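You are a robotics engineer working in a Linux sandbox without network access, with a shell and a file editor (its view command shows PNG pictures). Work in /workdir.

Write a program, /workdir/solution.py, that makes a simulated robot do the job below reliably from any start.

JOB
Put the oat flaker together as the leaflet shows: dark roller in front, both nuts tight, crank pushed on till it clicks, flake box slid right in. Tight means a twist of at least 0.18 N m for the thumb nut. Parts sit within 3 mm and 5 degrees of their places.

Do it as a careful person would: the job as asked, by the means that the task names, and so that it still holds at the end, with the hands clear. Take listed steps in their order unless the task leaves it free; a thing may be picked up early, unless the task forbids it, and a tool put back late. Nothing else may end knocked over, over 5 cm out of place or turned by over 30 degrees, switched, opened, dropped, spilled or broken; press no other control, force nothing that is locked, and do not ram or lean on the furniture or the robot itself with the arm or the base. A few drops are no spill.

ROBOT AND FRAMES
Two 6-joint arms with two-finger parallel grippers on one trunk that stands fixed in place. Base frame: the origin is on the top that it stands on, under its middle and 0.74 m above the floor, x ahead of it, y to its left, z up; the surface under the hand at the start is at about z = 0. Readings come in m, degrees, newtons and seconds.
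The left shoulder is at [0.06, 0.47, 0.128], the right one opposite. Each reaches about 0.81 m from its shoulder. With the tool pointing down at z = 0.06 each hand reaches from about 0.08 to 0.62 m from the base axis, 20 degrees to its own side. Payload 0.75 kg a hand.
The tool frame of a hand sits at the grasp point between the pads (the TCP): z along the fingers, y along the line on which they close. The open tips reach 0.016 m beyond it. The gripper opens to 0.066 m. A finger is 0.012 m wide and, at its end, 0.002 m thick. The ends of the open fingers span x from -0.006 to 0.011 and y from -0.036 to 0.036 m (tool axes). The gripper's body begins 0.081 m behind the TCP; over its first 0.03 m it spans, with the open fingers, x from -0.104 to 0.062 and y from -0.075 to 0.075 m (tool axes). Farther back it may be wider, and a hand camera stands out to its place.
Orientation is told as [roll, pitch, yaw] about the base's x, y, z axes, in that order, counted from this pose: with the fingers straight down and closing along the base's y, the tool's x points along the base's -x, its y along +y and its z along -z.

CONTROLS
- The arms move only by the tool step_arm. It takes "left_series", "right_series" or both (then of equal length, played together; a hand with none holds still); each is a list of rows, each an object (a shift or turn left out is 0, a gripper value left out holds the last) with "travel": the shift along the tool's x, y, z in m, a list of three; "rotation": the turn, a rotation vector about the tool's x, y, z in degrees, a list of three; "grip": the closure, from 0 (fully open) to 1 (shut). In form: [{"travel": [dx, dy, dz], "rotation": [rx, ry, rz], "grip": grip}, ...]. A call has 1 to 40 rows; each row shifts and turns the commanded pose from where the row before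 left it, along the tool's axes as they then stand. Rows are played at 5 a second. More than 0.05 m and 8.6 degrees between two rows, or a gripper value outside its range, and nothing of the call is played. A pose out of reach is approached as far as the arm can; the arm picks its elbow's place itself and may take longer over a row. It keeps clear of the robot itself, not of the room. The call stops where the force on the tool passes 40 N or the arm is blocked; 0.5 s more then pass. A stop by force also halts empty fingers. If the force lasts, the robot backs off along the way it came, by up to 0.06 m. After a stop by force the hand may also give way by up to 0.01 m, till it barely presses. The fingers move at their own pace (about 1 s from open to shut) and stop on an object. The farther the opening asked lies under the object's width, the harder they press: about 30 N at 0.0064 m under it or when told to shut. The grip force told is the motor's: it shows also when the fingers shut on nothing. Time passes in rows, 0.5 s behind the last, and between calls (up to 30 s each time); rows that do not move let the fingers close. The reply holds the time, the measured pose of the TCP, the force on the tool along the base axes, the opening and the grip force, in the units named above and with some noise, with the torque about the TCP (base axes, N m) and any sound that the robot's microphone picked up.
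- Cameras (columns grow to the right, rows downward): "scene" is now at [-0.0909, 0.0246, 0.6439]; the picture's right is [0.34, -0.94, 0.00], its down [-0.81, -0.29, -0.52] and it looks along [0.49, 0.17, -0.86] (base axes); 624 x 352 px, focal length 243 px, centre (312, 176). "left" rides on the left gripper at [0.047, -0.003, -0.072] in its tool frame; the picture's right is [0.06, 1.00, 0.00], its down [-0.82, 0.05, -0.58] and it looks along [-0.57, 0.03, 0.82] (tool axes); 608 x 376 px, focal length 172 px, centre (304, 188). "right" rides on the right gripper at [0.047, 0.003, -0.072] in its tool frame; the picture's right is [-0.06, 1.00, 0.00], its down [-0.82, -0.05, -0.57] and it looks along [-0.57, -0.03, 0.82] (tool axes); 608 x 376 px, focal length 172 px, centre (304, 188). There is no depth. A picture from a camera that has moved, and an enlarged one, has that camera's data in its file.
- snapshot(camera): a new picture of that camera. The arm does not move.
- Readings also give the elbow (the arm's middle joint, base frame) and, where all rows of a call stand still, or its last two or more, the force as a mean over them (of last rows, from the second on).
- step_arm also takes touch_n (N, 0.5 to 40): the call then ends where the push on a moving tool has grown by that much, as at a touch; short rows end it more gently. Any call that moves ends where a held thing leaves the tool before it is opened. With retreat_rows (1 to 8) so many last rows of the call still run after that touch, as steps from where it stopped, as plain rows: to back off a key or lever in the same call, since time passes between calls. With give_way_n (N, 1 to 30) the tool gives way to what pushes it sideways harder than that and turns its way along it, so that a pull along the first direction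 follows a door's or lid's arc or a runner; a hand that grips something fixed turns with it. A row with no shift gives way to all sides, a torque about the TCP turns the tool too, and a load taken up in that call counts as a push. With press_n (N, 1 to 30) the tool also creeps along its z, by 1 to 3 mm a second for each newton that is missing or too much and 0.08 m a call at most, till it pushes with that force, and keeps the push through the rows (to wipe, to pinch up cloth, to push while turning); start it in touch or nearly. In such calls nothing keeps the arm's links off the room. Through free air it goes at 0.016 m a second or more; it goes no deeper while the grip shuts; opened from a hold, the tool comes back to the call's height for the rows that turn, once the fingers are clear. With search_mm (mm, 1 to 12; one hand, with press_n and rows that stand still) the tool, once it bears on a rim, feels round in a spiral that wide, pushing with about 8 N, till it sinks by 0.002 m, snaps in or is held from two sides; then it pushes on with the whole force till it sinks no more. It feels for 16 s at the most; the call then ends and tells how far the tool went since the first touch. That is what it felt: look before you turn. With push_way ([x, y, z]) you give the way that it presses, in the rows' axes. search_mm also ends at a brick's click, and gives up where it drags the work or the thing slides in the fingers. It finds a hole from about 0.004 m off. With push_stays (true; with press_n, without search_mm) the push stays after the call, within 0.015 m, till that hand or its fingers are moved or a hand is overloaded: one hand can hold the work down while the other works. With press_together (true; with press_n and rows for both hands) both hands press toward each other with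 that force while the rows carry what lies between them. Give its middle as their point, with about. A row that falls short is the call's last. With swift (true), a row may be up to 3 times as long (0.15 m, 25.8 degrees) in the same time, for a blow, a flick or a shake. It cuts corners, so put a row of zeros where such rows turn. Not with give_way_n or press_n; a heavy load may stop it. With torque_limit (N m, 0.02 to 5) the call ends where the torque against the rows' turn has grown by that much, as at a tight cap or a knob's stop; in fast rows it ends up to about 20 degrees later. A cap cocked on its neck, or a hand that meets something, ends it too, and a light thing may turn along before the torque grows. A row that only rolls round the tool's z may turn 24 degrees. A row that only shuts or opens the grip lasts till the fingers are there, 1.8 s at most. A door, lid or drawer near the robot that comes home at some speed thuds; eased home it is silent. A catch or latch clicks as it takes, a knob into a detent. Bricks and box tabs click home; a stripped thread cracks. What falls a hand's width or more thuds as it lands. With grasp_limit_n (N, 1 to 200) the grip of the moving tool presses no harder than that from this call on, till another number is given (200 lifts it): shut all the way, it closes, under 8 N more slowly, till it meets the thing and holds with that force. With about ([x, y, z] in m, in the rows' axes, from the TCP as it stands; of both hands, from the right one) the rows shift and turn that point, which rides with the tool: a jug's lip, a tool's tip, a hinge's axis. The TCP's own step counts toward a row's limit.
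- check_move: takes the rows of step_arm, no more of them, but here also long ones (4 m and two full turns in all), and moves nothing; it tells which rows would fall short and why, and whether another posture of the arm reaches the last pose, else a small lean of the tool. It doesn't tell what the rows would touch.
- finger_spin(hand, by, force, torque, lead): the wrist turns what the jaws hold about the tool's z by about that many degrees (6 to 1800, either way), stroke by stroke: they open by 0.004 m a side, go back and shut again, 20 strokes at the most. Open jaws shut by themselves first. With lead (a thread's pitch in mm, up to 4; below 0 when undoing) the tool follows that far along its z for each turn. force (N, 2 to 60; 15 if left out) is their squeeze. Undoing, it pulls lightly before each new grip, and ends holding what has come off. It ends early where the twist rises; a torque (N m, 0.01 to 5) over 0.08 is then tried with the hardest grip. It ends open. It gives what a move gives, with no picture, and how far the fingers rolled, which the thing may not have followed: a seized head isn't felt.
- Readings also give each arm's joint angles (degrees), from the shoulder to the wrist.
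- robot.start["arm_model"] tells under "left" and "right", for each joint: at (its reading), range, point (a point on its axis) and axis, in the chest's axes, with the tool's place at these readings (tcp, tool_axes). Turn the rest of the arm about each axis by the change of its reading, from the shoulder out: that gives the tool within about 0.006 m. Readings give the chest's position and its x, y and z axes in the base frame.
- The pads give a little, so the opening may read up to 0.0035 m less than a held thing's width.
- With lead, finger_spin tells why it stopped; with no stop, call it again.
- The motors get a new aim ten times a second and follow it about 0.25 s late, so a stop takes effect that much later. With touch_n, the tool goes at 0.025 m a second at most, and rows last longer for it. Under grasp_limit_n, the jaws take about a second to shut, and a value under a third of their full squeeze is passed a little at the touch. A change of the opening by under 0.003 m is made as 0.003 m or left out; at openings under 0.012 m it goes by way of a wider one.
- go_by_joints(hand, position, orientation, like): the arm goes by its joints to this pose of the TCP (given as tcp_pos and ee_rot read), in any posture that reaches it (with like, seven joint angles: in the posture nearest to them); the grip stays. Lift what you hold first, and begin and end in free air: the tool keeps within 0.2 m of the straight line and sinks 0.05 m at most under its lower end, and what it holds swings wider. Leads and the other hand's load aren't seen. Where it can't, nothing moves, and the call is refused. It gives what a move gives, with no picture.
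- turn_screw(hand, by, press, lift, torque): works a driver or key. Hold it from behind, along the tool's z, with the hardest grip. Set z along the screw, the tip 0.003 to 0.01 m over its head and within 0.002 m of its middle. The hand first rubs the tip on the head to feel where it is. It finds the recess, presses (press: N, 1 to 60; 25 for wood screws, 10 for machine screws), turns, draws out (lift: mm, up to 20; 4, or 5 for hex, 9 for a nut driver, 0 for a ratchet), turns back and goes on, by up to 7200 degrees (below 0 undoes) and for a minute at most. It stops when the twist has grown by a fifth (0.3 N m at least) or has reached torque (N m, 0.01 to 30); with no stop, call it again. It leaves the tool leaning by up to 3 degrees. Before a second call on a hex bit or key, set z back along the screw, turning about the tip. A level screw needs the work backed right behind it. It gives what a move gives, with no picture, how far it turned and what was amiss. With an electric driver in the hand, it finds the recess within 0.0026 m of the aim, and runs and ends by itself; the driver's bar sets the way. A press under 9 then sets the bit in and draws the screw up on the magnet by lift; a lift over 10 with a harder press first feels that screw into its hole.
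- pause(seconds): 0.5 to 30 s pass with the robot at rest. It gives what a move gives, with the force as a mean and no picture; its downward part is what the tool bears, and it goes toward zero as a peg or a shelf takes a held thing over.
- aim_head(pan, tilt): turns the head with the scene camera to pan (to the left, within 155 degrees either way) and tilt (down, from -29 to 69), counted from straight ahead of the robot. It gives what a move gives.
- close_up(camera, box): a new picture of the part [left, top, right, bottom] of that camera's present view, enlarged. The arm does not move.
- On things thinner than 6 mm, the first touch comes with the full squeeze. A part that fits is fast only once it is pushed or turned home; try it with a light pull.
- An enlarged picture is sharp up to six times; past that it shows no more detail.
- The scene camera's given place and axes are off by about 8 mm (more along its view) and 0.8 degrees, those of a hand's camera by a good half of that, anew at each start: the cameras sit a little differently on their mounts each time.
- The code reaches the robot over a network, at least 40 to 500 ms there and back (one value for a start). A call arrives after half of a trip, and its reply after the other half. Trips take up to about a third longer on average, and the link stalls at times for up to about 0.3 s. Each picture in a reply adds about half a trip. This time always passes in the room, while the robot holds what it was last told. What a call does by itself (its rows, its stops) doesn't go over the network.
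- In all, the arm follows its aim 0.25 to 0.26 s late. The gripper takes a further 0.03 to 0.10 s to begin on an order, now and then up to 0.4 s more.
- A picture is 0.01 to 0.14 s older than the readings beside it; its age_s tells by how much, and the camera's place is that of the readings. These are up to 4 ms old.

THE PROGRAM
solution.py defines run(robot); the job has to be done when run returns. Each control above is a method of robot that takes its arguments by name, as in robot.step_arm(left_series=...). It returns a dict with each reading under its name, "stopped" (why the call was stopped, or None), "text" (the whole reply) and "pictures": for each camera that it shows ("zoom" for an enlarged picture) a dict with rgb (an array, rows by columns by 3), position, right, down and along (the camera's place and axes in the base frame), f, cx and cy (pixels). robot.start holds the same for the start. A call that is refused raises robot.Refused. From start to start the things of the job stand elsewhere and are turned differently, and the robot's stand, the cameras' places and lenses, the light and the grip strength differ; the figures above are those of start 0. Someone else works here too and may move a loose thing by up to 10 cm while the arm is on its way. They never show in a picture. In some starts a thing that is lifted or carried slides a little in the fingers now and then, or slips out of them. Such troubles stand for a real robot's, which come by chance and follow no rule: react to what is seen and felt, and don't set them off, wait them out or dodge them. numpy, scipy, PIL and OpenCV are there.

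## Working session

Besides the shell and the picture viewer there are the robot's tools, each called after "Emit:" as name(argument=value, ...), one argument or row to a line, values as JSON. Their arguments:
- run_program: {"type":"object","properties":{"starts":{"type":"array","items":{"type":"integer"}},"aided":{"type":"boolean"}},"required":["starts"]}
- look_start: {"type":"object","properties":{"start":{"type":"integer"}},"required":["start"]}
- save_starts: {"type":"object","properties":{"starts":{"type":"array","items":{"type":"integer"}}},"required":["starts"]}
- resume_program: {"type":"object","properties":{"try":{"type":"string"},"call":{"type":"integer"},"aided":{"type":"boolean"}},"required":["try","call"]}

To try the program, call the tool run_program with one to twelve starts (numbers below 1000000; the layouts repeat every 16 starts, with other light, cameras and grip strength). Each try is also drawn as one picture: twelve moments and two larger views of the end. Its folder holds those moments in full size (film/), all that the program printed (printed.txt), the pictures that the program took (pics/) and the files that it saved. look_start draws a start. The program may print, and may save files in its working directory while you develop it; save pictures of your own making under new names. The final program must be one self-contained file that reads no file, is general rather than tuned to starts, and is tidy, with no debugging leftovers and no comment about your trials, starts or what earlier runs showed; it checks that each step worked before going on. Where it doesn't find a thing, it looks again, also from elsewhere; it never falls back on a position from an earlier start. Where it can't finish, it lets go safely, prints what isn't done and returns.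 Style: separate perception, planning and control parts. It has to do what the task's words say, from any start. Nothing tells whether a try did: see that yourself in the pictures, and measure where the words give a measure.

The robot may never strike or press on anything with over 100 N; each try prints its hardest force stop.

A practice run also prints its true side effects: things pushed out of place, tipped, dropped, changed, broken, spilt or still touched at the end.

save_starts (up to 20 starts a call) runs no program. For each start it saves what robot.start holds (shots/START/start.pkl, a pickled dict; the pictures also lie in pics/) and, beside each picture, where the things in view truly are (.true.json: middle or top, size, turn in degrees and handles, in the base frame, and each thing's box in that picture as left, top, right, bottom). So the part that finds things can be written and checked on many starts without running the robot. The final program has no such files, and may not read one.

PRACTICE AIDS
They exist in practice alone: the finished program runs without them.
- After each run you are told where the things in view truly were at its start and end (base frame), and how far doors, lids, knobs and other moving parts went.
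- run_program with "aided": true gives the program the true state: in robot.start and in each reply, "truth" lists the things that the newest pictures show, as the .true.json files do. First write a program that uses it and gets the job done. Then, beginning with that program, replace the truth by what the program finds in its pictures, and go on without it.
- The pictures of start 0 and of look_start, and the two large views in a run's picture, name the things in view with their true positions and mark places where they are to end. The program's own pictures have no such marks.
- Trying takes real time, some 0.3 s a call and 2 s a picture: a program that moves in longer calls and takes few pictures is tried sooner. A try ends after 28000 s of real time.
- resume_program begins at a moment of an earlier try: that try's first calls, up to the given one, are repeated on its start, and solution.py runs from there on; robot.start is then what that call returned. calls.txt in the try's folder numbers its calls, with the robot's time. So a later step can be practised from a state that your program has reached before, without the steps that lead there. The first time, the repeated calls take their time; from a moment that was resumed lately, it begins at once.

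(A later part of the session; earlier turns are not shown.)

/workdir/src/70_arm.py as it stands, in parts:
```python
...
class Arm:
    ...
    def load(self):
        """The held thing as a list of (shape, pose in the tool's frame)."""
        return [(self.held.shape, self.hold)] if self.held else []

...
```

```bash
cd /workdir && cat src/50_kinematics.py src/55_paths.py src/60_grasps.py
```

```text
# ======================================================================================
# Planning: the arm's kinematics
# ======================================================================================

DOWN = np.diag([-1.0, 1.0, -1.0])


def tool_pose(reading, side):
    axes = Rotation.from_euler("xyz", reading[side + "_ee_rot"], degrees=True).as_matrix() @ DOWN
    return pose(reading[side + "_tcp_pos"], axes)


def pointing_down(place, yaw):
    return pose(place, turn(Z * yaw * DEG) @ DOWN)


class Linkage:
    """Waist, shoulder, elbow and a three-axis wrist, as the robot's arm model describes them."""

    def __init__(self, start, side):
        model = start["arm_model"][side]
        points = np.array(model["point"])
        self.shoulder = points[1] + np.round(start["chest position"], 3)
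        self.sense = np.sign(model["axis"][0][2])
        self.upper, self.fore = norm(points[3] - points[1]), norm(points[5] - points[3])
        self.hand = norm(np.array(model["tcp"]) - points[5])
        out = turn(Z * self.sense * model["at"][0] * DEG) @ X
        self.crook = np.arctan2((points[3] - points[1]) @ out, points[3, 2] - points[1, 2]) - model["at"][1] * DEG
        self.limits = np.delete(model["range"], 2, axis=0) * DEG

    def frames(self, q):
        """The frames after each joint, then the tool's."""
        axes = (Z * self.sense, Y, Y, Z * self.sense, Y, Z * self.sense)
        upper = self.upper * np.array([np.sin(self.crook), 0, np.cos(self.crook)])
        links = (self.shoulder, 0 * Z, upper, self.fore * Z, 0 * Z, 0 * Z)
        frames, T = [], np.eye(4)
        for link, rotation in zip(links, turn(np.array(axes) * np.asarray(q)[:, None])):
            T = T @ pose(link, rotation)
            frames.append(T)
        return frames + [T @ pose(self.hand * Z)]

    def forward(self, q):
        return self.frames(q)[-1]

    def jacobian(self, q):
        frames = self.frames(q)
        axes = [T[:3, :3] @ axis for T, axis in zip(frames, (Z * self.sense, Y, Y, Z * self.sense, Y, Z * self.sense))]
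        return np.array([np.r_[np.cross(a, frames[-1][:3, 3] - T[:3, 3]), a] for a, T in zip(axes, frames)]).T

    def inverse(self, T):
        """Joint angles with the elbow up, or None out of reach."""
        wrist = T[:3, 3] - self.hand * T[:3, 2] - self.shoulder
        bend = (wrist @ wrist - self.upper ** 2 - self.fore ** 2) / (2 * self.upper * self.fore)
        if abs(bend) > 1:
            return None
        bend, waist = np.arccos(bend), np.arctan2(wrist[1], wrist[0])
        lean = np.arctan2(np.hypot(*wrist[:2]), wrist[2]) - np.arctan2(
            self.fore * np.sin(bend), self.upper + self.fore * np.cos(bend))
        rest = (turn(Z * waist) @ turn(Y * (lean + bend))).T @ T[:3, :3]
        roll, spin_ = np.arctan2(rest[1, 2], rest[0, 2]), np.arctan2(rest[2, 1], -rest[2, 0])
        return np.array([waist * self.sense, lean - self.crook, bend + self.crook, roll * self.sense,
                         np.arccos(np.clip(rest[2, 2], -1, 1)), spin_ * self.sense])

    def slack(self, q):
        """By how many degrees the posture keeps off the joints' ends, a straight elbow and a straight wrist."""
        ends = np.minimum(q - self.limits[:, 0], self.limits[:, 1] - q)
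        return min(ends.min(), (q[2] - self.crook - 12 * DEG) / 2, q[4] - 20 * DEG) / DEG


class Gauge:
    """Where a hand truly is at given joint angles, as learnt from its camera by a Kalman filter.

    The state holds offsets of the joints, of the tool and of the arm's foot, and a remainder that only holds near
    the present posture."""

    LOCAL = spread(1.0, 0.25)

    def __init__(self, linkage):
        self.linkage = linkage
        sizes = np.r_[np.full(6, 2 * DEG), spread(1, 0.4), np.array([10, 10, 4]) * MM, DEG, self.LOCAL]
        self.covariance = np.diag(sizes ** 2)
        self._set(np.zeros(len(sizes)))

    def _set(self, state):
        self.state = state
        self.offsets, tool, foot, self.local = np.split(state, [6, 12, 16])
        self.tool_offset, self.foot = nudge(np.eye(4), tool), pose(foot[:3], turn(Z * foot[3]))

    def tool(self, q):
        return nudge(self.foot @ self.linkage.forward(q + self.offsets) @ self.tool_offset, self.local)

    def joints(self, T):
        q = self.linkage.inverse(inv(self.foot) @ nudge(T, -self.local) @ inv(self.tool_offset))
        return None if q is None else q - self.offsets

    def _rate(self, q):
        T = self.tool(q)
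        foot = carry(np.zeros(3), T[:3, 3])[:, [0, 1, 2, 5]]
        return np.c_[self.linkage.jacobian(q + self.offsets), turned(T), foot, np.eye(6)]

    def doubt(self, q, point):
        """The covariance of the hand's pose, as a twist about the point."""
        rate = carry(self.tool(q)[:3, 3], point) @ self._rate(q)
        return rate @ self.covariance @ rate.T

    def learn(self, q, point, twist, information):
        """Take in that the hand was seen to be off by the twist about the point."""
        rate = carry(self.tool(q)[:3, 3], point) @ self._rate(q)
        noise = np.linalg.inv(information + np.diag(spread(100, 30) ** -2)) + np.diag(spread(0.15, 0.04) ** 2)
        gain = self.covariance @ rate.T @ np.linalg.inv(rate @ self.covariance @ rate.T + noise)
        self.covariance = (np.eye(len(gain)) - gain @ rate) @ self.covariance
        self._set(self.state + gain @ twist)

    def forget(self, travel):
        """The remainder fades as the joints move by travel."""
        kept = 0.985 * np.exp(-norm(travel) / (60 * DEG))
        scale = np.r_[np.ones(16), np.full(6, kept)]
        self.covariance = self.covariance * np.outer(scale, scale)
        self.covariance[16:, 16:] += np.diag(self.LOCAL ** 2) * (1 - kept ** 2)
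        self._set(self.state * scale)


# ======================================================================================
# Planning: room for the hand, and ways through the air
# ======================================================================================

FAR = 0.05


def separation(first, first_pose, second, second_pose):
    """The distance between two shapes, up to FAR; below 0 where they overlap."""
    relative = inv(first_pose) @ second_pose
    least = FAR
    for solid, other, T in ((first, second, relative), (second, first, inv(relative))):
        points = apply(T, other.skin)
        near = np.all((points > solid.corners.min(0) - least) & (points < solid.corners.max(0) + least), axis=1)
        if near.any():
            least = min(least, solid.distance(points[near]).min())
    return least


def room(movers, obstacles):
    """The least distance between any of the movers and any of the obstacles; both are (shape, pose) pairs."""
    least = FAR
    for (first, a), (second, b) in itertools.product(movers, obstacles):
        if norm(apply(a, first.middle) - apply(b, second.middle)) < first.radius + second.radius + least:
            least = min(least, separation(first, a, second, b))
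    return least


def lowest(movers):
    return min(apply(T, shape.corners)[:, 2].min() for shape, T in movers)


def hand_at(tool, opening):
    return make_hand(2 * round(opening / 2)), tool


def arm_room(gauge, q, obstacles):
    """The least distance from the forearm and the wrist to the obstacles and the table."""
    frames = gauge.linkage.frames(q + gauge.offsets)
    points = apply(gauge.foot, np.linspace(frames[2][:3, 3], frames[4][:3, 3], 9))
    distances = [shape.distance(apply(inv(T), points)).min() for shape, T in obstacles]
    return min(distances + [points[:, 2].min()]) - 0.042


def between(linkage, postures, shift_step, turn_step):
    """Postures along straight lines in joint space, no farther apart than the steps; the first is left out."""
    dense = []
    for start, end in zip(postures, postures[1:]):
        tools = [linkage.forward(start + part * (end - start)) for part in np.linspace(0, 1, 5)]
        moves = [gap(a, b) for a, b in zip(tools, tools[1:])]
        count = 4 * max(max(norm(move[:3]) / shift_step, norm(move[3:]) / turn_step) for move in moves)
        dense += list(np.linspace(start, end, int(count) + 2)[1:])
    return dense


class Router:
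    """Finds a way for one arm, with the given opening and load, past the obstacles."""

    MARGIN = 0.018

    def __init__(self, gauge, opening, load, obstacles):
        self.gauge, self.opening, self.load, self.obstacles = gauge, opening, load, obstacles

    def movers(self, q):
        tool = self.gauge.tool(q)
        return [hand_at(tool, self.opening)] + [(shape, tool @ hold) for shape, hold in self.load]

    def room(self, q):
        movers = self.movers(q)
        return min(room(movers, self.obstacles), lowest(movers), arm_room(self.gauge, q, self.obstacles))

    def raised(self, q, height):
        """The posture lifted till the hand and its load are above height."""
        rise = height - lowest(self.movers(q))
        if rise <= 0:
            return q
        tool = self.gauge.tool(q)
        lifted = self.gauge.joints(pose(Z * rise) @ tool)
        if lifted is not None and self.gauge.linkage.slack(lifted) > 3:
            return lifted
        return q - np.eye(6)[1] * rise / np.hypot(*(tool[:2, 3] - self.gauge.linkage.shoulder[:2]))

    def candidates(self, start, goal):
        yield [start, goal]
        ends = [(self.raised(start, height), self.raised(goal, height)) for height in (0.08, 0.13, 0.2, 0.24, 0.29)]
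        for a, b in ends:
            yield [start, a, b, goal]
        chance = np.random.default_rng(0)
        for a, b in ends[::-1] * 8:
            via = a + chance.uniform(0, 1, 6) * (b - a) + chance.normal(0, [8, 8, 10, 0, 0, 0]) * DEG
            if self.gauge.linkage.slack(via) > 2:
                yield [start, a, via, b, goal]

    def way(self, start, goal):
        """Postures from start to goal. Close to either end it is enough not to come nearer to things than there."""
        ends = [(self.gauge.tool(q)[:3, 3], self.room(q) - 3 * MM) for q in (start, goal)]
        best, best_lack = None, np.inf
        for postures in self.candidates(start, goal):
            lack = 0
            for q in between(self.gauge.linkage, postures, 0.016, 8 * DEG):
                place = self.gauge.tool(q)[:3, 3]
                wanted = min([self.MARGIN] + [had + 0.08 * norm(place - end) for end, had in ends])
                lack = max(lack, wanted - self.room(q))
                if lack >= best_lack:
                    break
            if lack < best_lack:
                best, best_lack = postures, lack
            if best_lack <= 0:
                break
        if best_lack > 0.008:
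            raise Trouble("there is no free way for the arm")
        return best


# ======================================================================================
# Planning: which hand takes a part, and how
# ======================================================================================

def leaning_grasps(contact, closing, width, depth, leans, cost=0.0, approach=-Z):
    """Grasps round the contact point, which lies depth beyond the TCP, that lean about the closing axis."""
    grasps = []
    for axis, lean in itertools.product((closing, -closing), leans):
        axes = np.c_[np.cross(axis, approach), axis, approach]
        tool = pose(np.array(contact) * MM, axes) @ spin(Y, lean) @ shift(-PAD_X, 0, -depth)
        grasps.append(Grasp(tool, width, cost + abs(lean) / 15))
    return grasps


class Grasp:
    """The tool's pose in the part's frame, and the part's width between the fingers."""

    def __init__(self, tool, width, cost):
        self.tool, self.width, self.cost = tool, width, cost
        self.wide = min(width + 22, FULL_OPENING)
        self.loose = min(width + 8, FULL_OPENING)


class Fitting:
    """How a part goes in. Seats are poses in the body's frame; twins are turns that leave the part as it looks.

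    The part comes from the direction way, first meets the body entry mm off its seat, and is let go at release mm."""

    def __init__(self, grasps, twins, seats, entry, release, way=Z):
        self.grasps, self.twins, self.seats = grasps, twins, seats
        self.entry, self.release, self.way = entry, release, way

    def off(self, body, seat, mm):
        """The part's pose in the room, mm short of the seat."""
        return body @ pose(self.way * mm * MM) @ seat


def roller_fitting(x, release, ends):
    rolls = [(abs(angle) / 10, spin(Z, end) @ spin(Y, angle)) for angle in (0, -15, 15, -30, 30) for end in ends]
    grasps = leaning_grasps((0, 0, 0), X, 36, 8, range(-20, 21, 5))
    return Fitting(grasps, rolls, [(cost, shift(x, 0, AXLE_Z) @ roll) for cost, roll in rolls[:3 * len(ends)]],
                   BLOCK_TOP - AXLE_Z + 6, release)


def keeper_fitting(walls):
    halves = [(0, np.eye(4)), (0, spin(Z, 180))]
    grasps = leaning_grasps((0, 0, 43), Y, 16, 10, range(-40, 41, 10))
    grasps += leaning_grasps((0, 0, 42), X, 60, 11, range(-60, 61, 15), cost=3)
    seats = [(0, shift(0, y, WALL_TOP - 37) @ half) for y in walls for _, half in halves]
    return Fitting(grasps, halves, seats, 37, 0)


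def hopper_fitting():
    halves = [(0, np.eye(4)), (0, spin(Z, 180))]
    return Fitting(leaning_grasps((0, 0, 42), Y, 56, 9, range(-30, 31, 10)), halves,
                   [(0, shift(z=BLOCK_TOP) @ half) for _, half in halves], STUD_TOP - BLOCK_TOP, 0)


def nut_fitting(x):
    turns = [(0, spin(Z, angle)) for angle in range(0, 360, 15)]
    grasps = leaning_grasps((0, 0, 8), Y, 25, 11, range(-24, 25, 4))[:13]
    for grasp in grasps:
        grasp.cost *= 12
    return Fitting(grasps, turns, [(0, shift(x, 0, STUD_TOP) @ T) for _, T in turns], 0, 0)


def backed(tool, mm):
    """The tool drawn back from a grasp: as nearly upwards as the fingers allow."""
    closing = tool[:3, 1]
    return pose(unit(Z - closing * closing[2]) * mm * MM) @ tool


class Plan:
    """Take the part, seen as its twin, with this arm and grasp, and bring it to the seat or else to a spot."""

    def __init__(self, cost, arm, grasp, twin, seat=None, spot=None):
        self.cost, self.arm, self.grasp, self.twin, self.seat, self.spot = cost, arm, grasp, twin, seat, spot


class Planner:
    """Weighs the ways of bringing one part to its seat."""

    def __init__(self, arms, thing, fitting, body, obstacles):
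        self.arms, self.thing, self.fitting, self.body, self.obstacles = arms, thing, fitting, body, obstacles
        self.grasps = [grasp for grasp in fitting.grasps
                       if room([hand_at(grasp.tool, grasp.wide)], [(thing.shape, np.eye(4))]) > MM]

    def strain(self, arm, tools):
        """A cost for working near the limits of the arm."""
        postures = [arm.gauge.joints(tool) for tool in tools]
        if any(q is None for q in postures):
            return np.inf
        slack = min(arm.linkage.slack(q) for q in postures)
        return np.inf if slack < 0.5 else max(0, 7 - slack) / 2

    def crowding(self, arm, tools, opening):
        """A cost for working close to other things."""
        hands = [hand_at(tool, opening) for tool in tools]
        least = min(room(hands, self.obstacles), arm_room(arm.gauge, arm.gauge.joints(tools[0]), self.obstacles))
        return np.inf if least < -2 * MM or lowest(hands) < -MM else max(0, 12 - least / MM) / 3

    def cheapest(self, arm, options, opening):
        """(cost, key) of the best of the options, which are (cost, key, the tool's poses)."""
        options = sorted(((cost + self.strain(arm, tools), index, key, tools)
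                          for index, (cost, key, tools) in enumerate(options)), key=lambda option: option[:2])
        best = (np.inf, None)
        for cost, _, key, tools in options:
            if cost >= best[0]:
                break
            best = min(best, (cost + self.crowding(arm, tools, opening), key), key=lambda option: option[0])
        return best

    def taking(self, arm, grasp, T):
        """(cost, twin) for taking the part from the pose T, or for putting it there."""
        options = []
        for cost, twin in self.fitting.twins:
            tool = T @ twin @ grasp.tool
            if tool[2, 2] < -0.4 and abs(tool[2, 1]) < 0.55:
                options.append((cost, twin, [tool, backed(tool, 25), backed(tool, 55)]))
        return self.cheapest(arm, options, grasp.wide)

    def seating(self, arm, grasp):
        """(cost, seat) for putting the part in."""
        steps = (self.fitting.release, self.fitting.entry, self.fitting.entry + 18)
        options = [(cost, seat, [self.fitting.off(self.body, seat, mm) @ grasp.tool for mm in steps])
                   for cost, seat in self.fitting.seats]
        return self.cheapest(arm, options, grasp.loose)

    def plan(self):
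        takings, seatings, plans = [], [], []
        for arm, grasp in itertools.product(self.arms, self.grasps):
            take, twin = self.taking(arm, grasp, self.thing.pose)
            put, seat = self.seating(arm, grasp)
            takings.append(Plan(grasp.cost / 4 + take, arm, grasp, twin))
            seatings.append(Plan(grasp.cost + put, arm, grasp, twin, seat))
            plans.append(Plan(grasp.cost + take + put, arm, grasp, twin, seat))
        takings, seatings, plans = ([plan for plan in sorted(group, key=lambda plan: plan.cost) if plan.cost < np.inf]
                                    for group in (takings, seatings, plans))
        if not takings or not seatings:
            raise Trouble(f"no hand can {'put in' if takings else 'take'} the {self.thing.name}")
        if not plans or plans[0].cost > seatings[0].cost + 6:
            plans = sorted(plans[:1] + self.relays(takings[:4], seatings[:3]), key=lambda plan: plan.cost)
        if not plans:
            raise Trouble(f"there is no room to pass the {self.thing.name} on")
        return plans[0]

    def spots(self, arms):
        """Poses for the part on free parts of the table, those first that the arms reach best."""
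        places = np.array([(x, y, 0) for x in np.arange(0.08, 0.55, 0.025) for y in np.arange(-0.4, 0.41, 0.025)])
        far = np.max([np.abs(np.linalg.norm(places - arm.linkage.shoulder, axis=1) - 0.38) for arm in arms], axis=0)
        rest = self.thing.rests[0] @ pose(-self.thing.shape.middle * [1, 1, 0])
        for place in places[np.argsort(far)]:
            for yaw in np.arange(0, self.thing.period, 30):
                T = pose(place) @ spin(Z, yaw) @ lying(self.thing.shape, rest)
                if room([(self.thing.shape, T)], self.obstacles) > 0.02:
                    yield T

    def relays(self, takings, seatings):
        """Plans that set the part down where the hand that is to put it in can take it well."""
        found, best = [], np.inf
        for tried, T in enumerate(self.spots([takings[0].arm, seatings[0].arm])):
            onward = min(plan.cost + self.taking(plan.arm, plan.grasp, T)[0] for plan in seatings)
            for plan in takings:
                if onward + plan.cost + 4 < best:
                    cost, twin = self.taking(plan.arm, plan.grasp, T)
                    cost += onward + plan.cost + 4
                    if cost < best:
                        best, found = cost, [Plan(cost, plan.arm, plan.grasp, plan.twin, spot=T @ twin)]
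            if best < seatings[0].cost + takings[0].cost + 4.5 + tried / 15 or tried > 400:
                break
        return found
```

```bash
cd /workdir && cat src/70_arm.py src/80_bench.py
```

```text
# ======================================================================================
# Control: one arm with its gripper and camera
# ======================================================================================

PLAY = np.array([0.15, 1.0, 0.4, 0.3, 0.35, 0.3]) * DEG
WRIST_AND_WAIST, ALL_BUT_ELBOW, ALL_JOINTS = [0, 3, 4, 5], [0, 1, 3, 4, 5], [0, 1, 2, 3, 4, 5]


class Arm:
    """Moves by joint angles. Friction lets each joint trail its aim by up to PLAY, so the aim leads by that much."""

    def __init__(self, robot, side):
        self.robot, self.side = robot, side
        self.linkage = Linkage(robot.start, side)
        self.gauge = Gauge(self.linkage)
        picture = robot.start["pictures"][side]
        self.nominal = inv(tool_pose(robot.start, side)) @ Picture(picture).camera
        self.mount, _ = find_mount(picture, self.nominal, robot.start[side + "_width"] / MM)
        self.tint, self.calibrated = Picture(picture).tint, False
        self.held, self.hold = None, None
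        self.q = None
        self._read(robot.start)
        self.aim = self.q.copy()

    def _read(self, reply):
        side = self.side
        self.angles = np.delete(reply[side + "_joint angles"], 2) * DEG
        self._stands_at(tool_pose(reply, side))
        self.opening = reply[side + "_width"] / MM
        self.wrench = np.r_[reply[side + "_contact_force"], reply[side + "_wrist_torque"]]
        self.text = reply["text"]

    def _stands_at(self, T):
        q = self.linkage.inverse(T)
        q = self.angles.copy() if q is None else q
        if self.q is not None:
            self.gauge.forget(q - self.q)
        self.q = q

    def tool(self):
        return self.gauge.tool(self.q)

    def load(self):
        """The held thing as a list of (shape, pose in the tool's frame)."""
        return [(self.held.shape, self.hold)] if self.held else []

    def posture(self, T):
        q = self.gauge.joints(T)
        if q is None or self.linkage.slack(q) < -2:
            raise Trouble(f"the {self.side} hand does not reach that far")
        return q

    def picture(self, box=None):
        """A picture from the hand's camera, or of a part of its view, with the camera's pose as the gauge has it."""
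        if box is None:
            data = self.robot.snapshot(camera=self.side)["pictures"][self.side]
        else:
            data = self.robot.close_up(camera=self.side, box=box)["pictures"]["zoom"]
        picture = Picture(data, tint=None if box is None and self.held is None else self.tint)
        before = self.q
        self._stands_at(picture.camera @ inv(self.nominal))
        self.aim = self.aim + self.q - before
        picture.camera, self.tint = self.tool() @ self.mount, picture.tint
        return picture

    def send(self, aims, opening=None, **options):
        """Take the aim through the postures, one row each. Gives the reason for a stop, or None."""
        rows, last = [], self.linkage.forward(self.aim)
        for q in aims:
            T = self.linkage.forward(q)
            step = inv(last) @ T
            rows.append({"travel": step[:3, 3].tolist(), "rotation": (rotvec(step) / DEG).tolist()})
            last = T
        if opening is not None:
            rows[0]["grip"] = float(np.clip(1 - opening / FULL_OPENING, 0, 1))
        for first in range(0, len(rows), 40):
            reply = self.robot.step_arm(**{self.side + "_series": rows[first:first + 40]}, **options)
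            self._read(reply)
            stop = reply["stopped"] or ("out of reach" if "out of reach" in self.text else None)
            if stop:
                say("   STOP", stop)  # dev
                self.aim = self.q.copy()
                return stop
        self.aim = np.array(aims[-1])
        return None

    def follow(self, postures, step=0.035, opening=None, free=True):
        """Go through the postures to the last. In free air, where the joints end tells how far the aim is ahead."""
        angles, start = self.angles, self.q
        path = between(self.linkage, [start] + list(postures), step, 7.5 * DEG * min(1, step / 0.02))
        lead, way, aims = self.aim - start, np.zeros(6), []
        for last, q in zip([start] + path, path):
            moves = np.abs(q - last) > 1e-4
            way = np.where(moves, np.sign(q - last), way)
            lead = np.where(moves, way * PLAY, lead)
            aims.append(q + lead)
        stop = self.send(between(self.linkage, [self.aim] + aims, 0.048, 8.3 * DEG) + aims[-1:], opening)
        if free and not stop:
            moved = (self.angles - angles) * way != 0
            self.aim = self.q + np.where(moved & (way != 0), way * PLAY, np.clip(self.aim - self.q, -PLAY, PLAY))
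        say("   move", self.side, "dq", np.round((path[-1] - start) / DEG, 2), "err", np.round((self.q - path[-1]) / DEG, 2), "F", self.wrench[:3], level=2)  # dev
        return stop

    def straight(self, T, step=0.02, **options):
        """Take the tool along a straight line to T."""
        start = self.tool()
        twist = gap(start, T)
        count = int(norm(twist[:3]) / 0.03) + 1
        return self.follow([self.posture(nudge(start, twist * (i + 1) / count)) for i in range(count)], step, **options)

    def steer(self, T, point, tolerance, joints):
        """The posture that comes nearest to T by the given joints alone, and its error in tolerances.

        The tolerance is for a twist about the point, along the base's axes."""
        q, local = self.q.copy(), apply(inv(T), point)
        for _ in range(3):
            tool = self.gauge.tool(q)
            rate = (carry(tool[:3, 3], apply(tool, local)) @ self.linkage.jacobian(q + self.gauge.offsets))[:, joints]
            error = gap(tool @ pose(local), T @ pose(local)) / tolerance
            rate = rate / tolerance[:, None]
            q[joints] += np.linalg.solve(rate.T @ rate + np.eye(len(joints)) / (10 * DEG) ** 2, rate.T @ error)
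        return q, np.abs(gap(self.gauge.tool(q) @ pose(local), T @ pose(local)) / tolerance).max()

    def error(self, T, point):
        """The twist about the point from the tool's pose to T."""
        local = pose(apply(inv(T), point))
        return gap(self.tool() @ local, T @ local)

    def trim(self, T, point, tolerance, **options):
        """One move towards T that spares the shoulder and the elbow where it can, as they move in jerks."""
        for joints in (WRIST_AND_WAIST, ALL_BUT_ELBOW, ALL_JOINTS):
            q, error = self.steer(T, point, tolerance, joints)
            if error < 0.9:
                break
        return self.follow([np.where(np.abs(q - self.q) < 0.03 * DEG, self.q, q)], 0.008, **options)

    def grip(self, opening, **options):
        """Set the fingers to the opening; 0 shuts them on whatever is between them."""
        self.send([self.aim], opening, **options)


# ======================================================================================
# Control: keeping track of the table, and moving things about on it
# ======================================================================================

class Bench:
    """The arms, the head camera and what is known about the things on the table."""

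    def __init__(self, robot):
        self.robot = robot
        self.arms = [Arm(robot, side) for side in HANDS]
        self.things = make_things()
        self.body = self.things["body"]
        self.head_fix, self.head_tint = np.eye(4), None

    # ---------------------------------------------------------------- what is where

    def obstacles(self, *without):
        held = [arm.held for arm in self.arms]
        return [(STAND, np.eye(4))] + [(thing.shape, thing.pose) for thing in self.things.values()
                                       if thing.pose is not None and thing not in without and thing not in held]

    def screens(self, *without):
        """Everything that may hide something else in a picture."""
        screens = [(shape, T, 5 * MM if shape is STAND else 0.5 * MM) for shape, T in self.obstacles(*without)]
        for arm in self.arms:
            screens.append(hand_at(arm.tool(), arm.opening) + (1.5 * MM,))
            if arm.held and arm.held not in without:
                screens.append((arm.held.shape, arm.tool() @ arm.hold, 2 * MM))
        return screens

    def head_picture(self, box=None):
        if box is None:
            picture = Picture(self.robot.snapshot(camera="scene")["pictures"]["scene"])
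            self.head_tint = picture.tint
        else:
            picture = Picture(self.robot.close_up(camera="scene", box=box)["pictures"]["zoom"], tint=self.head_tint)
        picture.camera = self.head_fix @ picture.camera
        return picture

    @staticmethod
    def closer(camera, wide, point, radius):
        """An enlarged picture of a ball round the point, from the camera that took the wide picture."""
        size = np.array([wide.width, wide.height])
        half = size * np.clip(radius / wide.pixel_size(point) / wide.height, 1 / 12, 1 / 2)
        middle = np.clip(wide.project(point), half, size - half)
        return camera([int(edge) for edge in np.r_[middle - half, middle + half]])

    def search(self, thing, camera, wide, doubt, rests):
        """Look for a loose thing in one camera's view; gives whether it was found."""
        screens = self.screens(thing)
        for rest in rests:
            results = [(0, None)]
            for seed in seeds(wide, thing, rest, screens):
                picture = self.closer(camera, wide, seed, 0.75 * thing.reach())
                results.append(recognise(picture, thing, rest, seed, screens, doubt))
                if results[-1][0] > thing.convincing + 0.15:
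                    break
            score, T = max(results, key=lambda result: result[0])
            say("search", thing.name, np.round([r[0] for r in results[1:]], 2), None if T is None else where(T))  # dev
            if score > thing.convincing:
                thing.pose = T
                return True
        return False

    def find_body(self):
        """Find the body, and correct the head camera's pose by it."""
        wide = self.head_picture()
        screens = self.screens()
        seed = broadest_patch(wide, "wood", 0.07, 0.12, screens)
        picture = self.closer(self.head_picture, wide, seed, 0.19)
        view = picture.towards(seed, 0.2, 120)
        guesses = [pose(seed * [1, 1, 0]) @ spin(Z, yaw) for yaw in range(-45, 46, 5)]
        fits = []
        for _, T, pixels in match_outline(view, BODY, guesses, screens, 25)[:3]:
            guess = pose(view.on_level(view.project(seed) + pixels, seed[2]) - seed) @ T
            fits.append(fit_shape([picture], BODY, guess, spread(25, 4) * [1, 1, 0.5, 0.25, 0.25, 1], screens,
                                  np.geomspace(12, 1, 9)))
        fit = max(fits, key=lambda fit: fit.support)
        if fit.support < 0.75:
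            raise Trouble("the body is not to be seen")
        picture = self.closer(self.head_picture, wide, apply(fit.pose, BODY.middle), 0.13)
        fit = fit_shape([picture], BODY, fit.pose, spread(5, 1), screens, (3, 2, 1.5, 1, 1))
        fix = levelling(wide.camera, fit.pose)
        self.head_fix, self.body.pose = fix @ self.head_fix, fix @ fit.pose
        self.body.seated = True
        say("body", where(self.body.pose), "%.2f" % fit.support)  # dev

    def find_leaflet(self, wide):
        leaflet, screens = self.things["leaflet"], self.screens()
        seed = broadest_patch(wide, "white", 0.13, 0.25, screens)
        view = wide.towards(seed, 0.4, 120)
        guesses = [pose(seed) @ spin(Z, yaw) @ pose(-leaflet.mark) for yaw in range(-45, 46, 5)]
        fits = []
        for _, T, pixels in match_outline(view, LEAFLET, guesses, screens, 25)[:4]:
            guess = pose((view.on_level(view.project(seed) + pixels, seed[2]) - seed) - Z * T[2, 3]) @ T
            fits.append(fit_shape([wide], LEAFLET, guess, spread(20, 5) * FLAT, screens, np.geomspace(8, 1, 7)))
        fit = max(fits, key=lambda fit: fit.support)
        say("leaflet", where(fit.pose), "%.2f" % fit.support)  # dev
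        if fit.support > 0.4:
            leaflet.pose = fit.pose

    def survey(self):
        """Find all that the head camera can see."""
        self.find_body()
        wide = self.head_picture()
        self.find_leaflet(wide)
        for thing in self.things.values():
            if thing.pose is None and thing.name != "leaflet":
                self.search(thing, self.head_picture, wide, spread(6, 8) * FLAT, thing.rests[:1])

    # ---------------------------------------------------------------- the hands' own eyes

    def sight(self, arm, picture=None):
        """Take a picture with the hand's camera and set the arm's gauge by the body in it."""
        picture = arm.picture()
        body, screens = self.body.pose, self.screens(self.body)
        doubt = arm.gauge.doubt(arm.q, body[:3, 3])
        fit = track(picture, BODY, body, doubt, screens)
        if fit.support < 0.8 and fit.count > 100 and np.trace(doubt[3:, 3:]) > DEG ** 2:
            fit = catch(picture, BODY, body, screens)
        twist = gap(fit.pose, body)
        good = fit.support > 0.75 and fit.count > 40
        say("  sight", arm.side, fmt(carry(body[:3, 3], arm.tool()[:3, 3]) @ twist), "%.2f %d" % (fit.support, fit.count), "" if good else "BAD", level=1)  # dev
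        if good:
            arm.gauge.learn(arm.q, body[:3, 3], twist, fit.information)
            picture.camera = arm.tool() @ arm.mount
        keep(picture, [(BODY, body)], screens)  # dev
        return picture

    def spot(self, arm, thing):
        """Set a lying thing's pose by the hand's picture of it; gives whether it is still there."""
        picture, screens, place = arm.picture(), self.screens(thing), thing.pose[:3, 3]
        own = arm.gauge.doubt(arm.q, place)
        doubt = own + np.diag((spread(2, 2) * FLAT) ** 2)
        fit = track(picture, thing.shape, thing.pose, doubt, screens)
        score = merit(picture, thing.shape, fit, screens)
        say("  spot", thing.name, fmt(gap(thing.pose, fit.pose)), "%.2f %.2f %d" % (score, fit.support, fit.count), level=1)  # dev
        keep(picture, [(thing.shape, fit.pose)], screens)  # dev
        if score < 0.75 * thing.convincing:
            return False
        before = arm.tool()
        flat = np.linalg.inv(np.linalg.inv(fit.information + np.diag(spread(100, 30) ** -2))
                             + np.diag((spread(4, 4) * FLAT) ** 2))
        arm.gauge.learn(arm.q, place, gap(fit.pose, thing.pose), flat)
        thing.pose = arm.tool() @ inv(before) @ fit.pose
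        return True

    def check_hold(self, arm, picture):
        """Set where the held thing sits in the fingers."""
        thing, tool = arm.held, arm.tool()
        screens = self.screens(thing)
        guess = tool @ arm.hold
        rate = carry(tool[:3, 3], guess[:3, 3]) @ turned(tool)
        doubt = rate @ np.diag((spread(2, 2.5) * [1, 0.4, 1, 0.6, 1, 0.6]) ** 2) @ rate.T
        fit = track(picture, thing.shape, guess, doubt, screens)
        say("  hold", thing.name, fmt(np.linalg.solve(rate, gap(guess, fit.pose))), "%.2f %d w %.1f" % (fit.support, fit.count, arm.opening), level=1)  # dev
        keep(picture, [(thing.shape, fit.pose)], screens, again=True)  # dev
        if fit.support < 0.5:
            raise Trouble(f"the {thing.name} is not where it was in the fingers")
        arm.hold = inv(tool) @ fit.pose

    # ---------------------------------------------------------------- moving about

    def travel(self, arm, goal, opening=None, without=()):
        """Take the arm through the air to the posture goal."""
        others = [hand_at(other.tool(), other.opening) for other in self.arms if other is not arm]
        router = Router(arm.gauge, max(arm.opening, opening or 0), arm.load(), self.obstacles(*without) + others)
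        if arm.follow(router.way(arm.q, goal)[1:], opening=opening):
            say("travel stopped")  # dev

    @staticmethod
    def parking(arm):
        side = np.sign(arm.linkage.shoulder[1])
        return arm.linkage.inverse(pointing_down([0.27, 0.42 * side, 0.29], -70 * side))

    def park(self, arm):
        if norm(arm.q - self.parking(arm)) > 8 * DEG:
            self.travel(arm, self.parking(arm))

    def take_over(self, arm):
        """Make room for this arm."""
        for other in self.arms:
            if other is not arm:
                self.park(other)

    def viewpoints(self, arm, point, poses):
        """Postures from which the hand's camera looks at the point; poses are (yaw, lean, distance)."""
        away = arm.linkage.shoulder - point
        router = Router(arm.gauge, FULL_OPENING, arm.load(), self.obstacles())
        for yaw, lean, distance in poses:
            for more in range(0, 50, 5):
                frame = pose(point) @ spin(Z, np.arctan2(away[1], away[0]) / DEG) @ spin(Y, lean + more)
                q = arm.gauge.joints(frame @ spin(Z, yaw) @ spin(X, 180) @ shift(z=-distance))
                if q is not None and arm.linkage.slack(q) > 3 and router.room(q) > 0.035:
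                    yield q
                    break

    def calibrate(self, arm):
        """Let the gauge learn the arm from a few views of the body."""
        self.take_over(arm)
        point = apply(self.body.pose, [0, 0, 0.11])
        for q in self.viewpoints(arm, point, [(0, 35, 200), (-60, 10, 150), (60, 10, 150)]):
            self.travel(arm, q, FULL_OPENING)
            self.sight(arm)
        arm.calibrated = True

    def pick(self, thing, plan):
        """Take the thing as planned and lift it."""
        arm, grasp = plan.arm, plan.grasp

        def target():
            return thing.pose @ plan.twin @ grasp.tool

        self.travel(arm, arm.posture(backed(target(), 55)), grasp.wide)
        if not self.spot(arm, thing):
            raise Trouble(f"the {thing.name} is no longer where it was")
        clear = (grasp.wide - grasp.width) / 2
        tolerance = np.array([0.45 * clear * MM, 0.45 * clear * MM, 6 * MM, 3 * DEG, 3 * DEG, 2 * DEG])
        arm.straight(backed(target(), 28))
        for _ in range(3):
            if not self.spot(arm, thing):
                raise Trouble(f"the {thing.name} is no longer where it was")
            above = backed(target(), 28)
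            if np.all(np.abs(arm.error(above, target()[:3, 3])) < tolerance):
                break
            arm.trim(above, target()[:3, 3], tolerance / 2)
        arm.straight(target(), 0.012)
        tolerance = np.array([1.5 * MM, 1.5 * MM, 2.5 * MM, 2 * DEG, 2 * DEG, 1.5 * DEG])
        for _ in range(3):
            self.spot(arm, thing)
            pads = apply(target(), np.array([PAD_X, 0, 10]) * MM)
            say("  at grasp", fmt(arm.error(target(), pads)), level=1)  # dev
            if np.all(np.abs(arm.error(target(), pads)) < tolerance):
                break
            arm.trim(target(), pads, tolerance * 0.7)
        hold = inv(arm.tool()) @ thing.pose
        arm.grip(0)
        say("  closed %.1f of %.1f" % (arm.opening, grasp.width))  # dev
        if not -5 < arm.opening - grasp.width < 3:
            arm.grip(grasp.wide)
            arm.straight(backed(arm.tool(), 50))
            raise Trouble(f"the fingers missed the {thing.name}")
        planned = inv(plan.twin @ grasp.tool)
        slip = gap(planned, hold) * [1, 0, 1, 0, 1, 0]
        arm.held, arm.hold = thing, nudge(planned, slip)
        arm.straight(pose(0.045 * Z) @ arm.tool())
        self.check_hold(arm, arm.picture())
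```

```bash
cd /workdir && cat src/90_job.py x_dev.py dev.py sv.py; cat runs/009_start4/log.txt | head -80
```

```text
# ======================================================================================
# Control: the steps of the leaflet
# ======================================================================================

class Job(Bench):

    def align(self, arm, goal, point, tolerance, tries=6):
        """Bring the held thing to the pose goal, looking after each move; gives whether it got there."""
        for left in range(tries, -1, -1):
            self.check_hold(arm, self.sight(arm))
            target = goal @ inv(arm.hold)
            error = arm.error(target, point)
            say("  align", fmt(error))  # dev
            if np.all(np.abs(error) < tolerance):
                return True
            if left:
                arm.trim(target, point, tolerance * 0.7)
        return False

    def lower_in(self, thing, fitting, plan, tolerance):
        arm, body = plan.arm, self.body.pose

        def off(mm):
            return fitting.off(body, plan.seat, mm)

        self.travel(arm, arm.posture(off(fitting.entry + 18) @ inv(arm.hold)))
        self.check_hold(arm, self.sight(arm))
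        arm.straight(off(fitting.entry + 7) @ inv(arm.hold), 0.008)
        self.align(arm, off(fitting.entry + 7), off(fitting.entry + 7)[:3, 3], tolerance)
        for mm in np.linspace(fitting.entry + 7, fitting.release, 4)[1:]:
            arm.straight(off(mm) @ inv(arm.hold), 0.008, free=False)
            self.check_hold(arm, self.sight(arm))
            say("  down", mm, fmt(gap(off(mm), arm.tool() @ arm.hold)), arm.wrench)  # dev
        arm.grip(plan.grasp.loose)
        arm.held = None
        thing.pose, thing.seated = body @ plan.seat, True
        arm.straight(backed(arm.tool(), max(35, fitting.entry - fitting.release + 10)))
        picture = self.sight(arm)
        fit = track(picture, thing.shape, thing.pose, np.diag(spread(2, 2) ** 2), self.screens(thing))
        keep(picture, [(thing.shape, fit.pose)], self.screens(thing), again=True)  # dev
        say("seated", thing.name, fmt(gap(thing.pose, fit.pose)), "%.2f %d" % (fit.support, fit.count))  # dev

    def put_down(self, thing, plan):
        arm = plan.arm
        spot = plan.spot @ inv(plan.twin)
        self.travel(arm, arm.posture(pose(0.04 * Z) @ spot @ inv(arm.hold)))
        self.check_hold(arm, self.sight(arm))
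        arm.straight(pose(-0.004 * Z) @ spot @ inv(arm.hold), 0.008, free=False)
        say("  put down", fmt(gap(spot, arm.tool() @ arm.hold)), arm.wrench)  # dev
        arm.grip(plan.grasp.wide)
        thing.pose, arm.held = spot, None
        arm.straight(backed(arm.tool(), 55))
        self.spot(arm, thing)

    def fetch(self, thing, fitting):
        """Get the thing into the hand that is to put it in."""
        for _ in range(3):
            plan = Planner(self.arms, thing, fitting, self.body.pose, self.obstacles(thing)).plan()
            say("PLAN", thing.name, plan.arm.side, "%.1f" % plan.cost, "direct" if plan.spot is None else where(plan.spot))  # dev
            if not plan.arm.calibrated:
                self.calibrate(plan.arm)
            self.take_over(plan.arm)
            self.pick(thing, plan)
            if plan.spot is None:
                return plan
            self.put_down(thing, plan)
        raise Trouble(f"the {thing.name} cannot be brought into the right hand")

    def begin(self):
        rows = {}
        for arm in self.arms:
            arm.follow([self.parking(arm)])
        self.robot.aim_head(pan=0, tilt=58)
        self.survey()

    def steps(self):
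        loose = np.array([1 * MM, 0.8 * MM, 4 * MM, 1.5 * DEG, 2 * DEG, 0.8 * DEG])
        tight = np.array([0.4 * MM, 0.4 * MM, 3 * MM, 1.5 * DEG, 1 * DEG, 0.2 * DEG])

        def part(name, make, tolerance):
            def step():
                fitting = make()
                self.lower_in(self.things[name], fitting, self.fetch(self.things[name], fitting), tolerance)
            return step

        def walls():
            taken = [(inv(self.body.pose) @ t.pose)[1, 3] for t in self.things.values() if t.seated and t.shape is KEEPER]
            return [y for y in (WALL_Y, -WALL_Y) if all(y * other < 0 for other in taken)]

        return [self.begin, part("dark roller", lambda: roller_fitting(-SLOT_X, 8, (0,)), loose),
                part("pale roller", lambda: roller_fitting(SLOT_X, 19, (0, 180)), loose),
                part("first keeper", lambda: keeper_fitting(walls()), loose),
                part("second keeper", lambda: keeper_fitting(walls()), loose),
                part("hopper", hopper_fitting, tight)]


import pickle, os, time, traceback
np.set_printoptions(precision=2,suppress=True,linewidth=200)
_log=[]; _n=[0,0.0]; _last=[None]
def fmt(tw): return '[%5.1f %5.1f %5.1f |%5.2f %5.2f %5.2f]'%tuple(np.r_[tw[:3]/MM,tw[3:]/DEG])
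def where(T): return '(%.0f %.0f %.0f %.0f°)'%(*(T[:3,3]/MM),heading(T))
def say(*a,level=0):
    s='%d %3.0f '%tuple(_n)+' '.join(map(str,a)); open('log.txt','a').write(s+'\n')
def keep(pic,items,screens,again=False):
    if not again or _last[0] is None or _last[0][0] is not pic: _last[0]=(pic,cv2.resize(pic.rgb[:,:,::-1].astype(np.uint8),None,fx=2,fy=2,interpolation=cv2.INTER_CUBIC))
    im=_last[0][1]
    for sh,T in items:
        idx=visible_edges(pic,sh,T,screens,most=700)
        for u,v in (pic.project(apply(T,sh.points[idx]))+0.5)*2-0.5: cv2.circle(im,(int(round(u*16)),int(round(v*16))),11,(255,0,0) if sh is BODY else (0,0,255),-1,cv2.LINE_AA,4)
    cv2.imwrite('k%03d.jpg'%_n[0],im)
    pickle.dump(dict(rgb=pic.rgb.astype(np.uint8),camera=pic.camera,f=pic.f,cx=pic.cx+.5,cy=pic.cy+.5,tint=pic.tint,items=[(_name(s),T) for s,T in items],screens=[(_name(s),T,m) for s,T,m in screens]),open('k%03d%s.pkl'%(_n[0],'b'*again),'wb'))
def _name(s):
    for k,v in globals().items():
        if v is s: return k
    return round(s.pieces[0].corners[4:,1].min()*2000-.3)
class Proxy:
    def __init__(s,robot,start): s._r=robot; s.start=start; s.Refused=robot.Refused
    def __getattr__(s,name):
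        def f(**k):
            r=getattr(s._r,name)(**k); _n[0]+=1
            if 'time_s' in r: _n[1]=r['time_s']
            extra=[l for l in r['text'].split('\n') if not l.startswith(('time_s','left_','right_','chest','head pan','left joints','right joints'))] if name not in('snapshot','close_up') else []
            if extra: say('   !!',name,' / '.join(extra))
            return r
        return f
def dump(job,name):
    st=dict(start=job.robot.start,n=list(_n),job={k:v for k,v in job.__dict__.items() if k not in('robot','arms','things','body')},
        things={n:{k:v for k,v in t.__dict__.items() if k in('pose','seated','known')} for n,t in job.things.items()},
        arms=[({k:v for k,v in a.__dict__.items() if k not in('robot','linkage','gauge','held')},a.gauge.state,a.gauge.covariance,a.held and a.held.name) for a in job.arms])
    pickle.dump(st,open(name+'.state','wb')); say('CHECKPOINT',name,'call',_n[0])
def restore(robot,path):
    st=pickle.load(open(path,'rb')); job=Job(Proxy(robot,st['start'])); job.__dict__.update(st['job']); _n[:]=st['n']
    for n,d in st['things'].items(): job.things[n].__dict__.update(d)
    for a,(d,x,P,h) in zip(job.arms,st['arms']): a.__dict__.update(d); a.gauge._set(x); a.gauge.covariance=P; a.held=h and job.things[h]
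    return job
def run(robot):
    if RESUME: job=restore(robot,'/workdir/runs/%s/s%d.state'%RESUME)
    else: job=Job(Proxy(robot,dict(robot.start)))
    try:
        for i,step in enumerate(job.steps()):
            if RESUME and i<=RESUME[1] or i>LAST: continue
            step(); dump(job,'s%d'%i)
        if 'extra' in globals(): extra(job)
    except Exception: 
        say(traceback.format_exc()); print(traceback.format_exc()[-400:])
import glob, json, pickle, sys
for _f in sorted(glob.glob('/workdir/src/*.py')):
    exec(compile(open(_f).read(),_f,'exec'))
np.set_printoptions(precision=4,suppress=True,linewidth=170)
def rawpic(path):
    d=json.load(open(path[:-4]+'.json')); d['rgb']=cv2.imread(path)[:,:,::-1].copy(); return d
def loadpic(path,**k): return Picture(rawpic(path),**k)
def draw(pic,items,scale=2,screens=()):
    im=cv2.resize(pic.rgb[:,:,::-1].astype(np.uint8),None,fx=scale,fy=scale,interpolation=cv2.INTER_CUBIC)
    cols=[(0,0,255),(255,0,255),(0,255,255),(255,128,0),(0,255,0)]
    for k,(sh,T) in enumerate(items):
        idx=visible_edges(pic,sh,T,screens,most=3000)
        for u,v in (pic.project(apply(T,sh.points[idx]))+0.5)*scale-0.5:
            cv2.circle(im,(int(round(u*16)),int(round(v*16))),12,cols[k%5],-1,cv2.LINE_AA,4)
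    return im
def mont(ims,nc,out):
    h=max(i.shape[0] for i in ims); w=max(i.shape[1] for i in ims); nr=(len(ims)+nc-1)//nc
    M=np.zeros((nr*h,nc*w,3),np.uint8)
    for k,i in enumerate(ims): M[k//nc*h:k//nc*h+i.shape[0],k%nc*w:k%nc*w+i.shape[1]]=i
    cv2.imwrite(out,M)
def fmt(tw): return '[%6.1f %6.1f %6.1f | %5.2f %5.2f %5.2f]'%tuple(np.r_[tw[:3]/MM,tw[3:]/DEG])
from dev import *
def mosaic(i):
    w=rawpic(f'sv/{i}/pics/006_scene.png'); T=[rawpic(f'sv/{i}/pics/{k:03d}_zoom.png') for k in range(7,16)]
    rgb=np.vstack([np.hstack([t['rgb'] for t in T[3*r:3*r+3]]) for r in range(3)])
    d=dict(T[0]); d['rgb']=rgb; W=Picture(w); return W,Picture(d,tint=W.tint)
def truth(i): return json.load(open(glob.glob(f'shots/{i}/pics/*scene*.true.json')[0]))['things']
def level(T,cam):
    up=np.cross(T[:3,2],Z); C=pose(cam[:3,3])@pose(axes=turn(up))@pose(-cam[:3,3]); z=(C@T)[2,3]
    w=unit(cam[:3,2]*0.3-Z); return pose(w*z/-w[2])@C
TN={'pale roller':('pale roller',180),'dark drive roller':('dark roller',180),'roller rest':('roller rest',90),'hopper':('hopper',90),'flake box':('flake box',90),'crank':('crank',0),'bearing keeper':('first keeper',90),'thumb nut':('first nut',0)}
def true_poses(tr):
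    th=make_things(); out=[]
    for a in tr:
        if a['name'] in TN:
            n,dy=TN[a['name']]; t=th[n]; R=spin(Z,a['yaw']+dy); out.append((t,pose(a['centre'])@R@pose(-t.shape.middle)))
    return out
1   4    move left dq [ -48.3   -59.94   76.42    0.02  -17.15 -118.29] err [-1.43 -0.74  0.33  1.04 -0.23 -1.3 ] F [ 3.1 -0.9  2.7]
2   6    move right dq [ -37.47  -39.01   42.35    0.01   -3.98 -107.27] err [-0.61 -0.55  0.48  0.58 -0.54 -0.59] F [2.8 0.8 2.4]
6   8 body (310 -2 0 0°) 0.91
7   8 leaflet (556 263 2 0°) 0.95
8   8 search pale roller [0.72] (255 179 26 149°)
9   8 search dark roller [0.55] (190 218 26 -31°)
10   8 search hopper [0.84] (474 -178 -0 124°)
11   8 search flake box [0.77] (231 417 -0 -113°)
12   8 search crank [0.71] (248 -115 10 -22°)
13   8 search roller rest [0.44] (221 198 -1 149°)
14   8 search first keeper [0.81] (426 139 -0 55°)
15   8 search first nut [0.58] (211 -278 -0 1°)
16   8 search second keeper [0.88] (431 250 -0 146°)
17   8 search second nut [0.61] (317 -262 -0 -0°)
17   8 CHECKPOINT s0 call 17
17   8 PLAN dark roller left 7.8 direct
18  17    move left dq [ 50.08  16.23  -3.87  -1.04 -46.73  57.9 ] err [ 0.12  1.18 -0.62 -0.66  0.65  0.58] F [-1.6  3.4 -1.8]
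19  17   sight left [  0.0   0.0   0.0 | 0.00  0.00  0.00] 0.00 0 BAD
20  20    move left dq [ -0.18  35.18 -51.14   0.7   39.77 -60.58] err [-0.11  0.14  0.14  0.88 -0.3  -0.19] F [-3.   5.1 -3.4]
21  20   sight left [  0.0   0.0   0.0 | 0.00  0.00  0.00] 0.00 0 BAD
22  24    move left dq [  0.14   0.19  -0.72  -0.78   0.6  120.28] err [ 0.18  0.58 -0.65 -0.81  0.54  0.2 ] F [-2.6  5.6 -4.3]
23  24   sight left [  0.0   0.0   0.0 | 0.00  0.00  0.00] 0.00 0 BAD
24  29    move left dq [  -2.11  -35.23   80.43    5.83  -37.99 -123.32] err [-0.16 -0.78  0.08  0.48 -0.32 -0.2 ] F [ 1.6 -3.4 -0.3]
25  29   spot dark roller [  0.0   0.0   0.0 | 0.00  0.00  0.00] 0.00 0.00 0
25  29 Traceback (most recent call last):
  File "solution.py", line 1656, in run
    step(); dump(job,'s%d'%i)
    ~~~~^^
  File "solution.py", line 1597, in step
    self.lower_in(self.things[name], fitting, self.fetch(self.things[name], fitting), tolerance)
                                              ~~~~~~~~~~^^^^^^^^^^^^^^^^^^^^^^^^^^^^
  File "solution.py", line 1577, in fetch
    self.pick(thing, plan)
    ~~~~~~~~~^^^^^^^^^^^^^
  File "solution.py", line 1481, in pick
    raise Trouble(f"the {thing.name} is no longer where it was")
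<run_path>.Trouble: the dark roller is no longer where it was
```

View /workdir/start0/pics/000_scene.png

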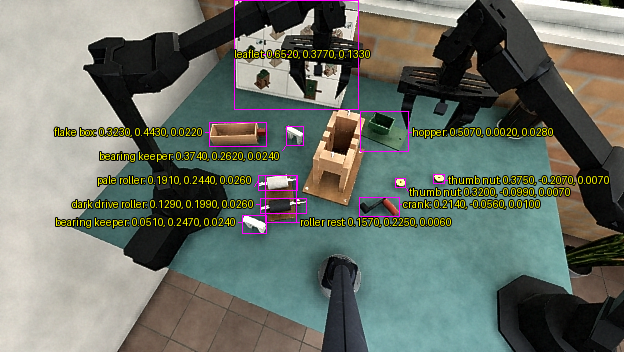

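```bash
cd /workdir && ls runs/009_start4 runs/009_start4/pics | head -100; cat runs/009_start4/calls.txt | head -40; cat shots/4/pics/*scene*.true.json | python -c "
import json,sys
d=json.load(sys.stdin)
for t in d['things']: print({k:v for k,v in t.items() if k!='box'})"
```

```text
runs/009_start4:
calls.txt
film
film.png
k019.jpg
k019.pkl
k021.jpg
k021.pkl
k023.jpg
k023.pkl
k025.jpg
k025.pkl
log.txt
pics
printed.txt
s0.state
solution.py

runs/009_start4/pics:
000_left.json
000_left.png
000_right.json
000_right.png
000_scene.json
000_scene.png
005_scene.json
005_scene.png
006_zoom.json
006_zoom.png
007_zoom.json
007_zoom.png
008_scene.json
008_scene.png
009_zoom.json
009_zoom.png
010_zoom.json
010_zoom.png
011_zoom.json
011_zoom.png
012_zoom.json
012_zoom.png
013_zoom.json
013_zoom.png
014_zoom.json
014_zoom.png
015_zoom.json
015_zoom.png
016_zoom.json
016_zoom.png
017_zoom.json
017_zoom.png
018_zoom.json
018_zoom.png
021_left.json
021_left.png
023_left.json
023_left.png
026_left.json
026_left.png
028_left.json
028_left.png
1 3.6 s step_arm
2 6.4 s step_arm
3 7.6 s aim_head
4 7.7 s snapshot
5 7.9 s close_up
6 8.5 s close_up
7 8.7 s snapshot
8 9.1 s close_up
9 9.6 s close_up
10 10.1 s close_up
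11 10.7 s close_up
12 11.3 s close_up
13 11.8 s close_up
14 12.1 s close_up
15 12.6 s close_up
16 12.8 s close_up
17 13.2 s close_up
18 17.1 s step_arm
19 17.1 s snapshot
20 20.0 s step_arm
21 20.1 s snapshot
22 24.5 s step_arm
23 24.6 s snapshot
24 29.0 s step_arm
25 29.1 s snapshot
{'name': 'dark drive roller', 'centre': [0.196, 0.213, 0.026], 'size': [0.036, 0.036, 0.129], 'yaw': 149.0, 'tilt': 90, 'foot_top_z': [0.007, 0.045]}
{'name': 'pale roller', 'centre': [0.266, 0.181, 0.026], 'size': [0.036, 0.036, 0.112], 'yaw': 149.0, 'tilt': 90, 'foot_top_z': [0.007, 0.045]}
{'name': 'bearing keeper', 'centre': [0.436, 0.141, 0.024], 'size': [0.016, 0.06, 0.048], 'yaw': 146.0, 'tilt': 0, 'foot_top_z': [0.0, 0.048]}
{'name': 'bearing keeper', 'centre': [0.441, 0.252, 0.024], 'size': [0.016, 0.06, 0.048], 'yaw': -124.0, 'tilt': 0, 'foot_top_z': [0.0, 0.048]}
{'name': 'hopper', 'centre': [0.483, -0.176, 0.028], 'size': [0.094, 0.18, 0.056], 'yaw': 34.0, 'tilt': 0, 'foot_top_z': [0.0, 0.056]}
{'name': 'flake box', 'centre': [0.245, 0.432, 0.022], 'size': [0.058, 0.178, 0.044], 'yaw': 158.0, 'tilt': 0, 'foot_top_z': [0.0, 0.044]}
{'name': 'thumb nut', 'centre': [0.221, -0.276, 0.007], 'size': [0.026, 0.025, 0.014], 'yaw': -100.0, 'tilt': 0, 'foot_top_z': [0.0, 0.014]}
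{'name': 'thumb nut', 'centre': [0.327, -0.26, 0.007], 'size': [0.026, 0.025, 0.014], 'yaw': 83.0, 'tilt': 0, 'foot_top_z': [0.0, 0.014]}
{'name': 'crank', 'centre': [0.272, -0.161, 0.01], 'size': [0.082, 0.02, 0.078], 'yaw': -22.0, 'tilt': 90, 'foot_top_z': [-0.001, 0.02]}
{'name': 'roller rest', 'centre': [0.232, 0.201, 0.006], 'size': [0.08, 0.14, 0.012], 'yaw': -121.0, 'tilt': 0, 'foot_top_z': [0.0, 0.012]}
```

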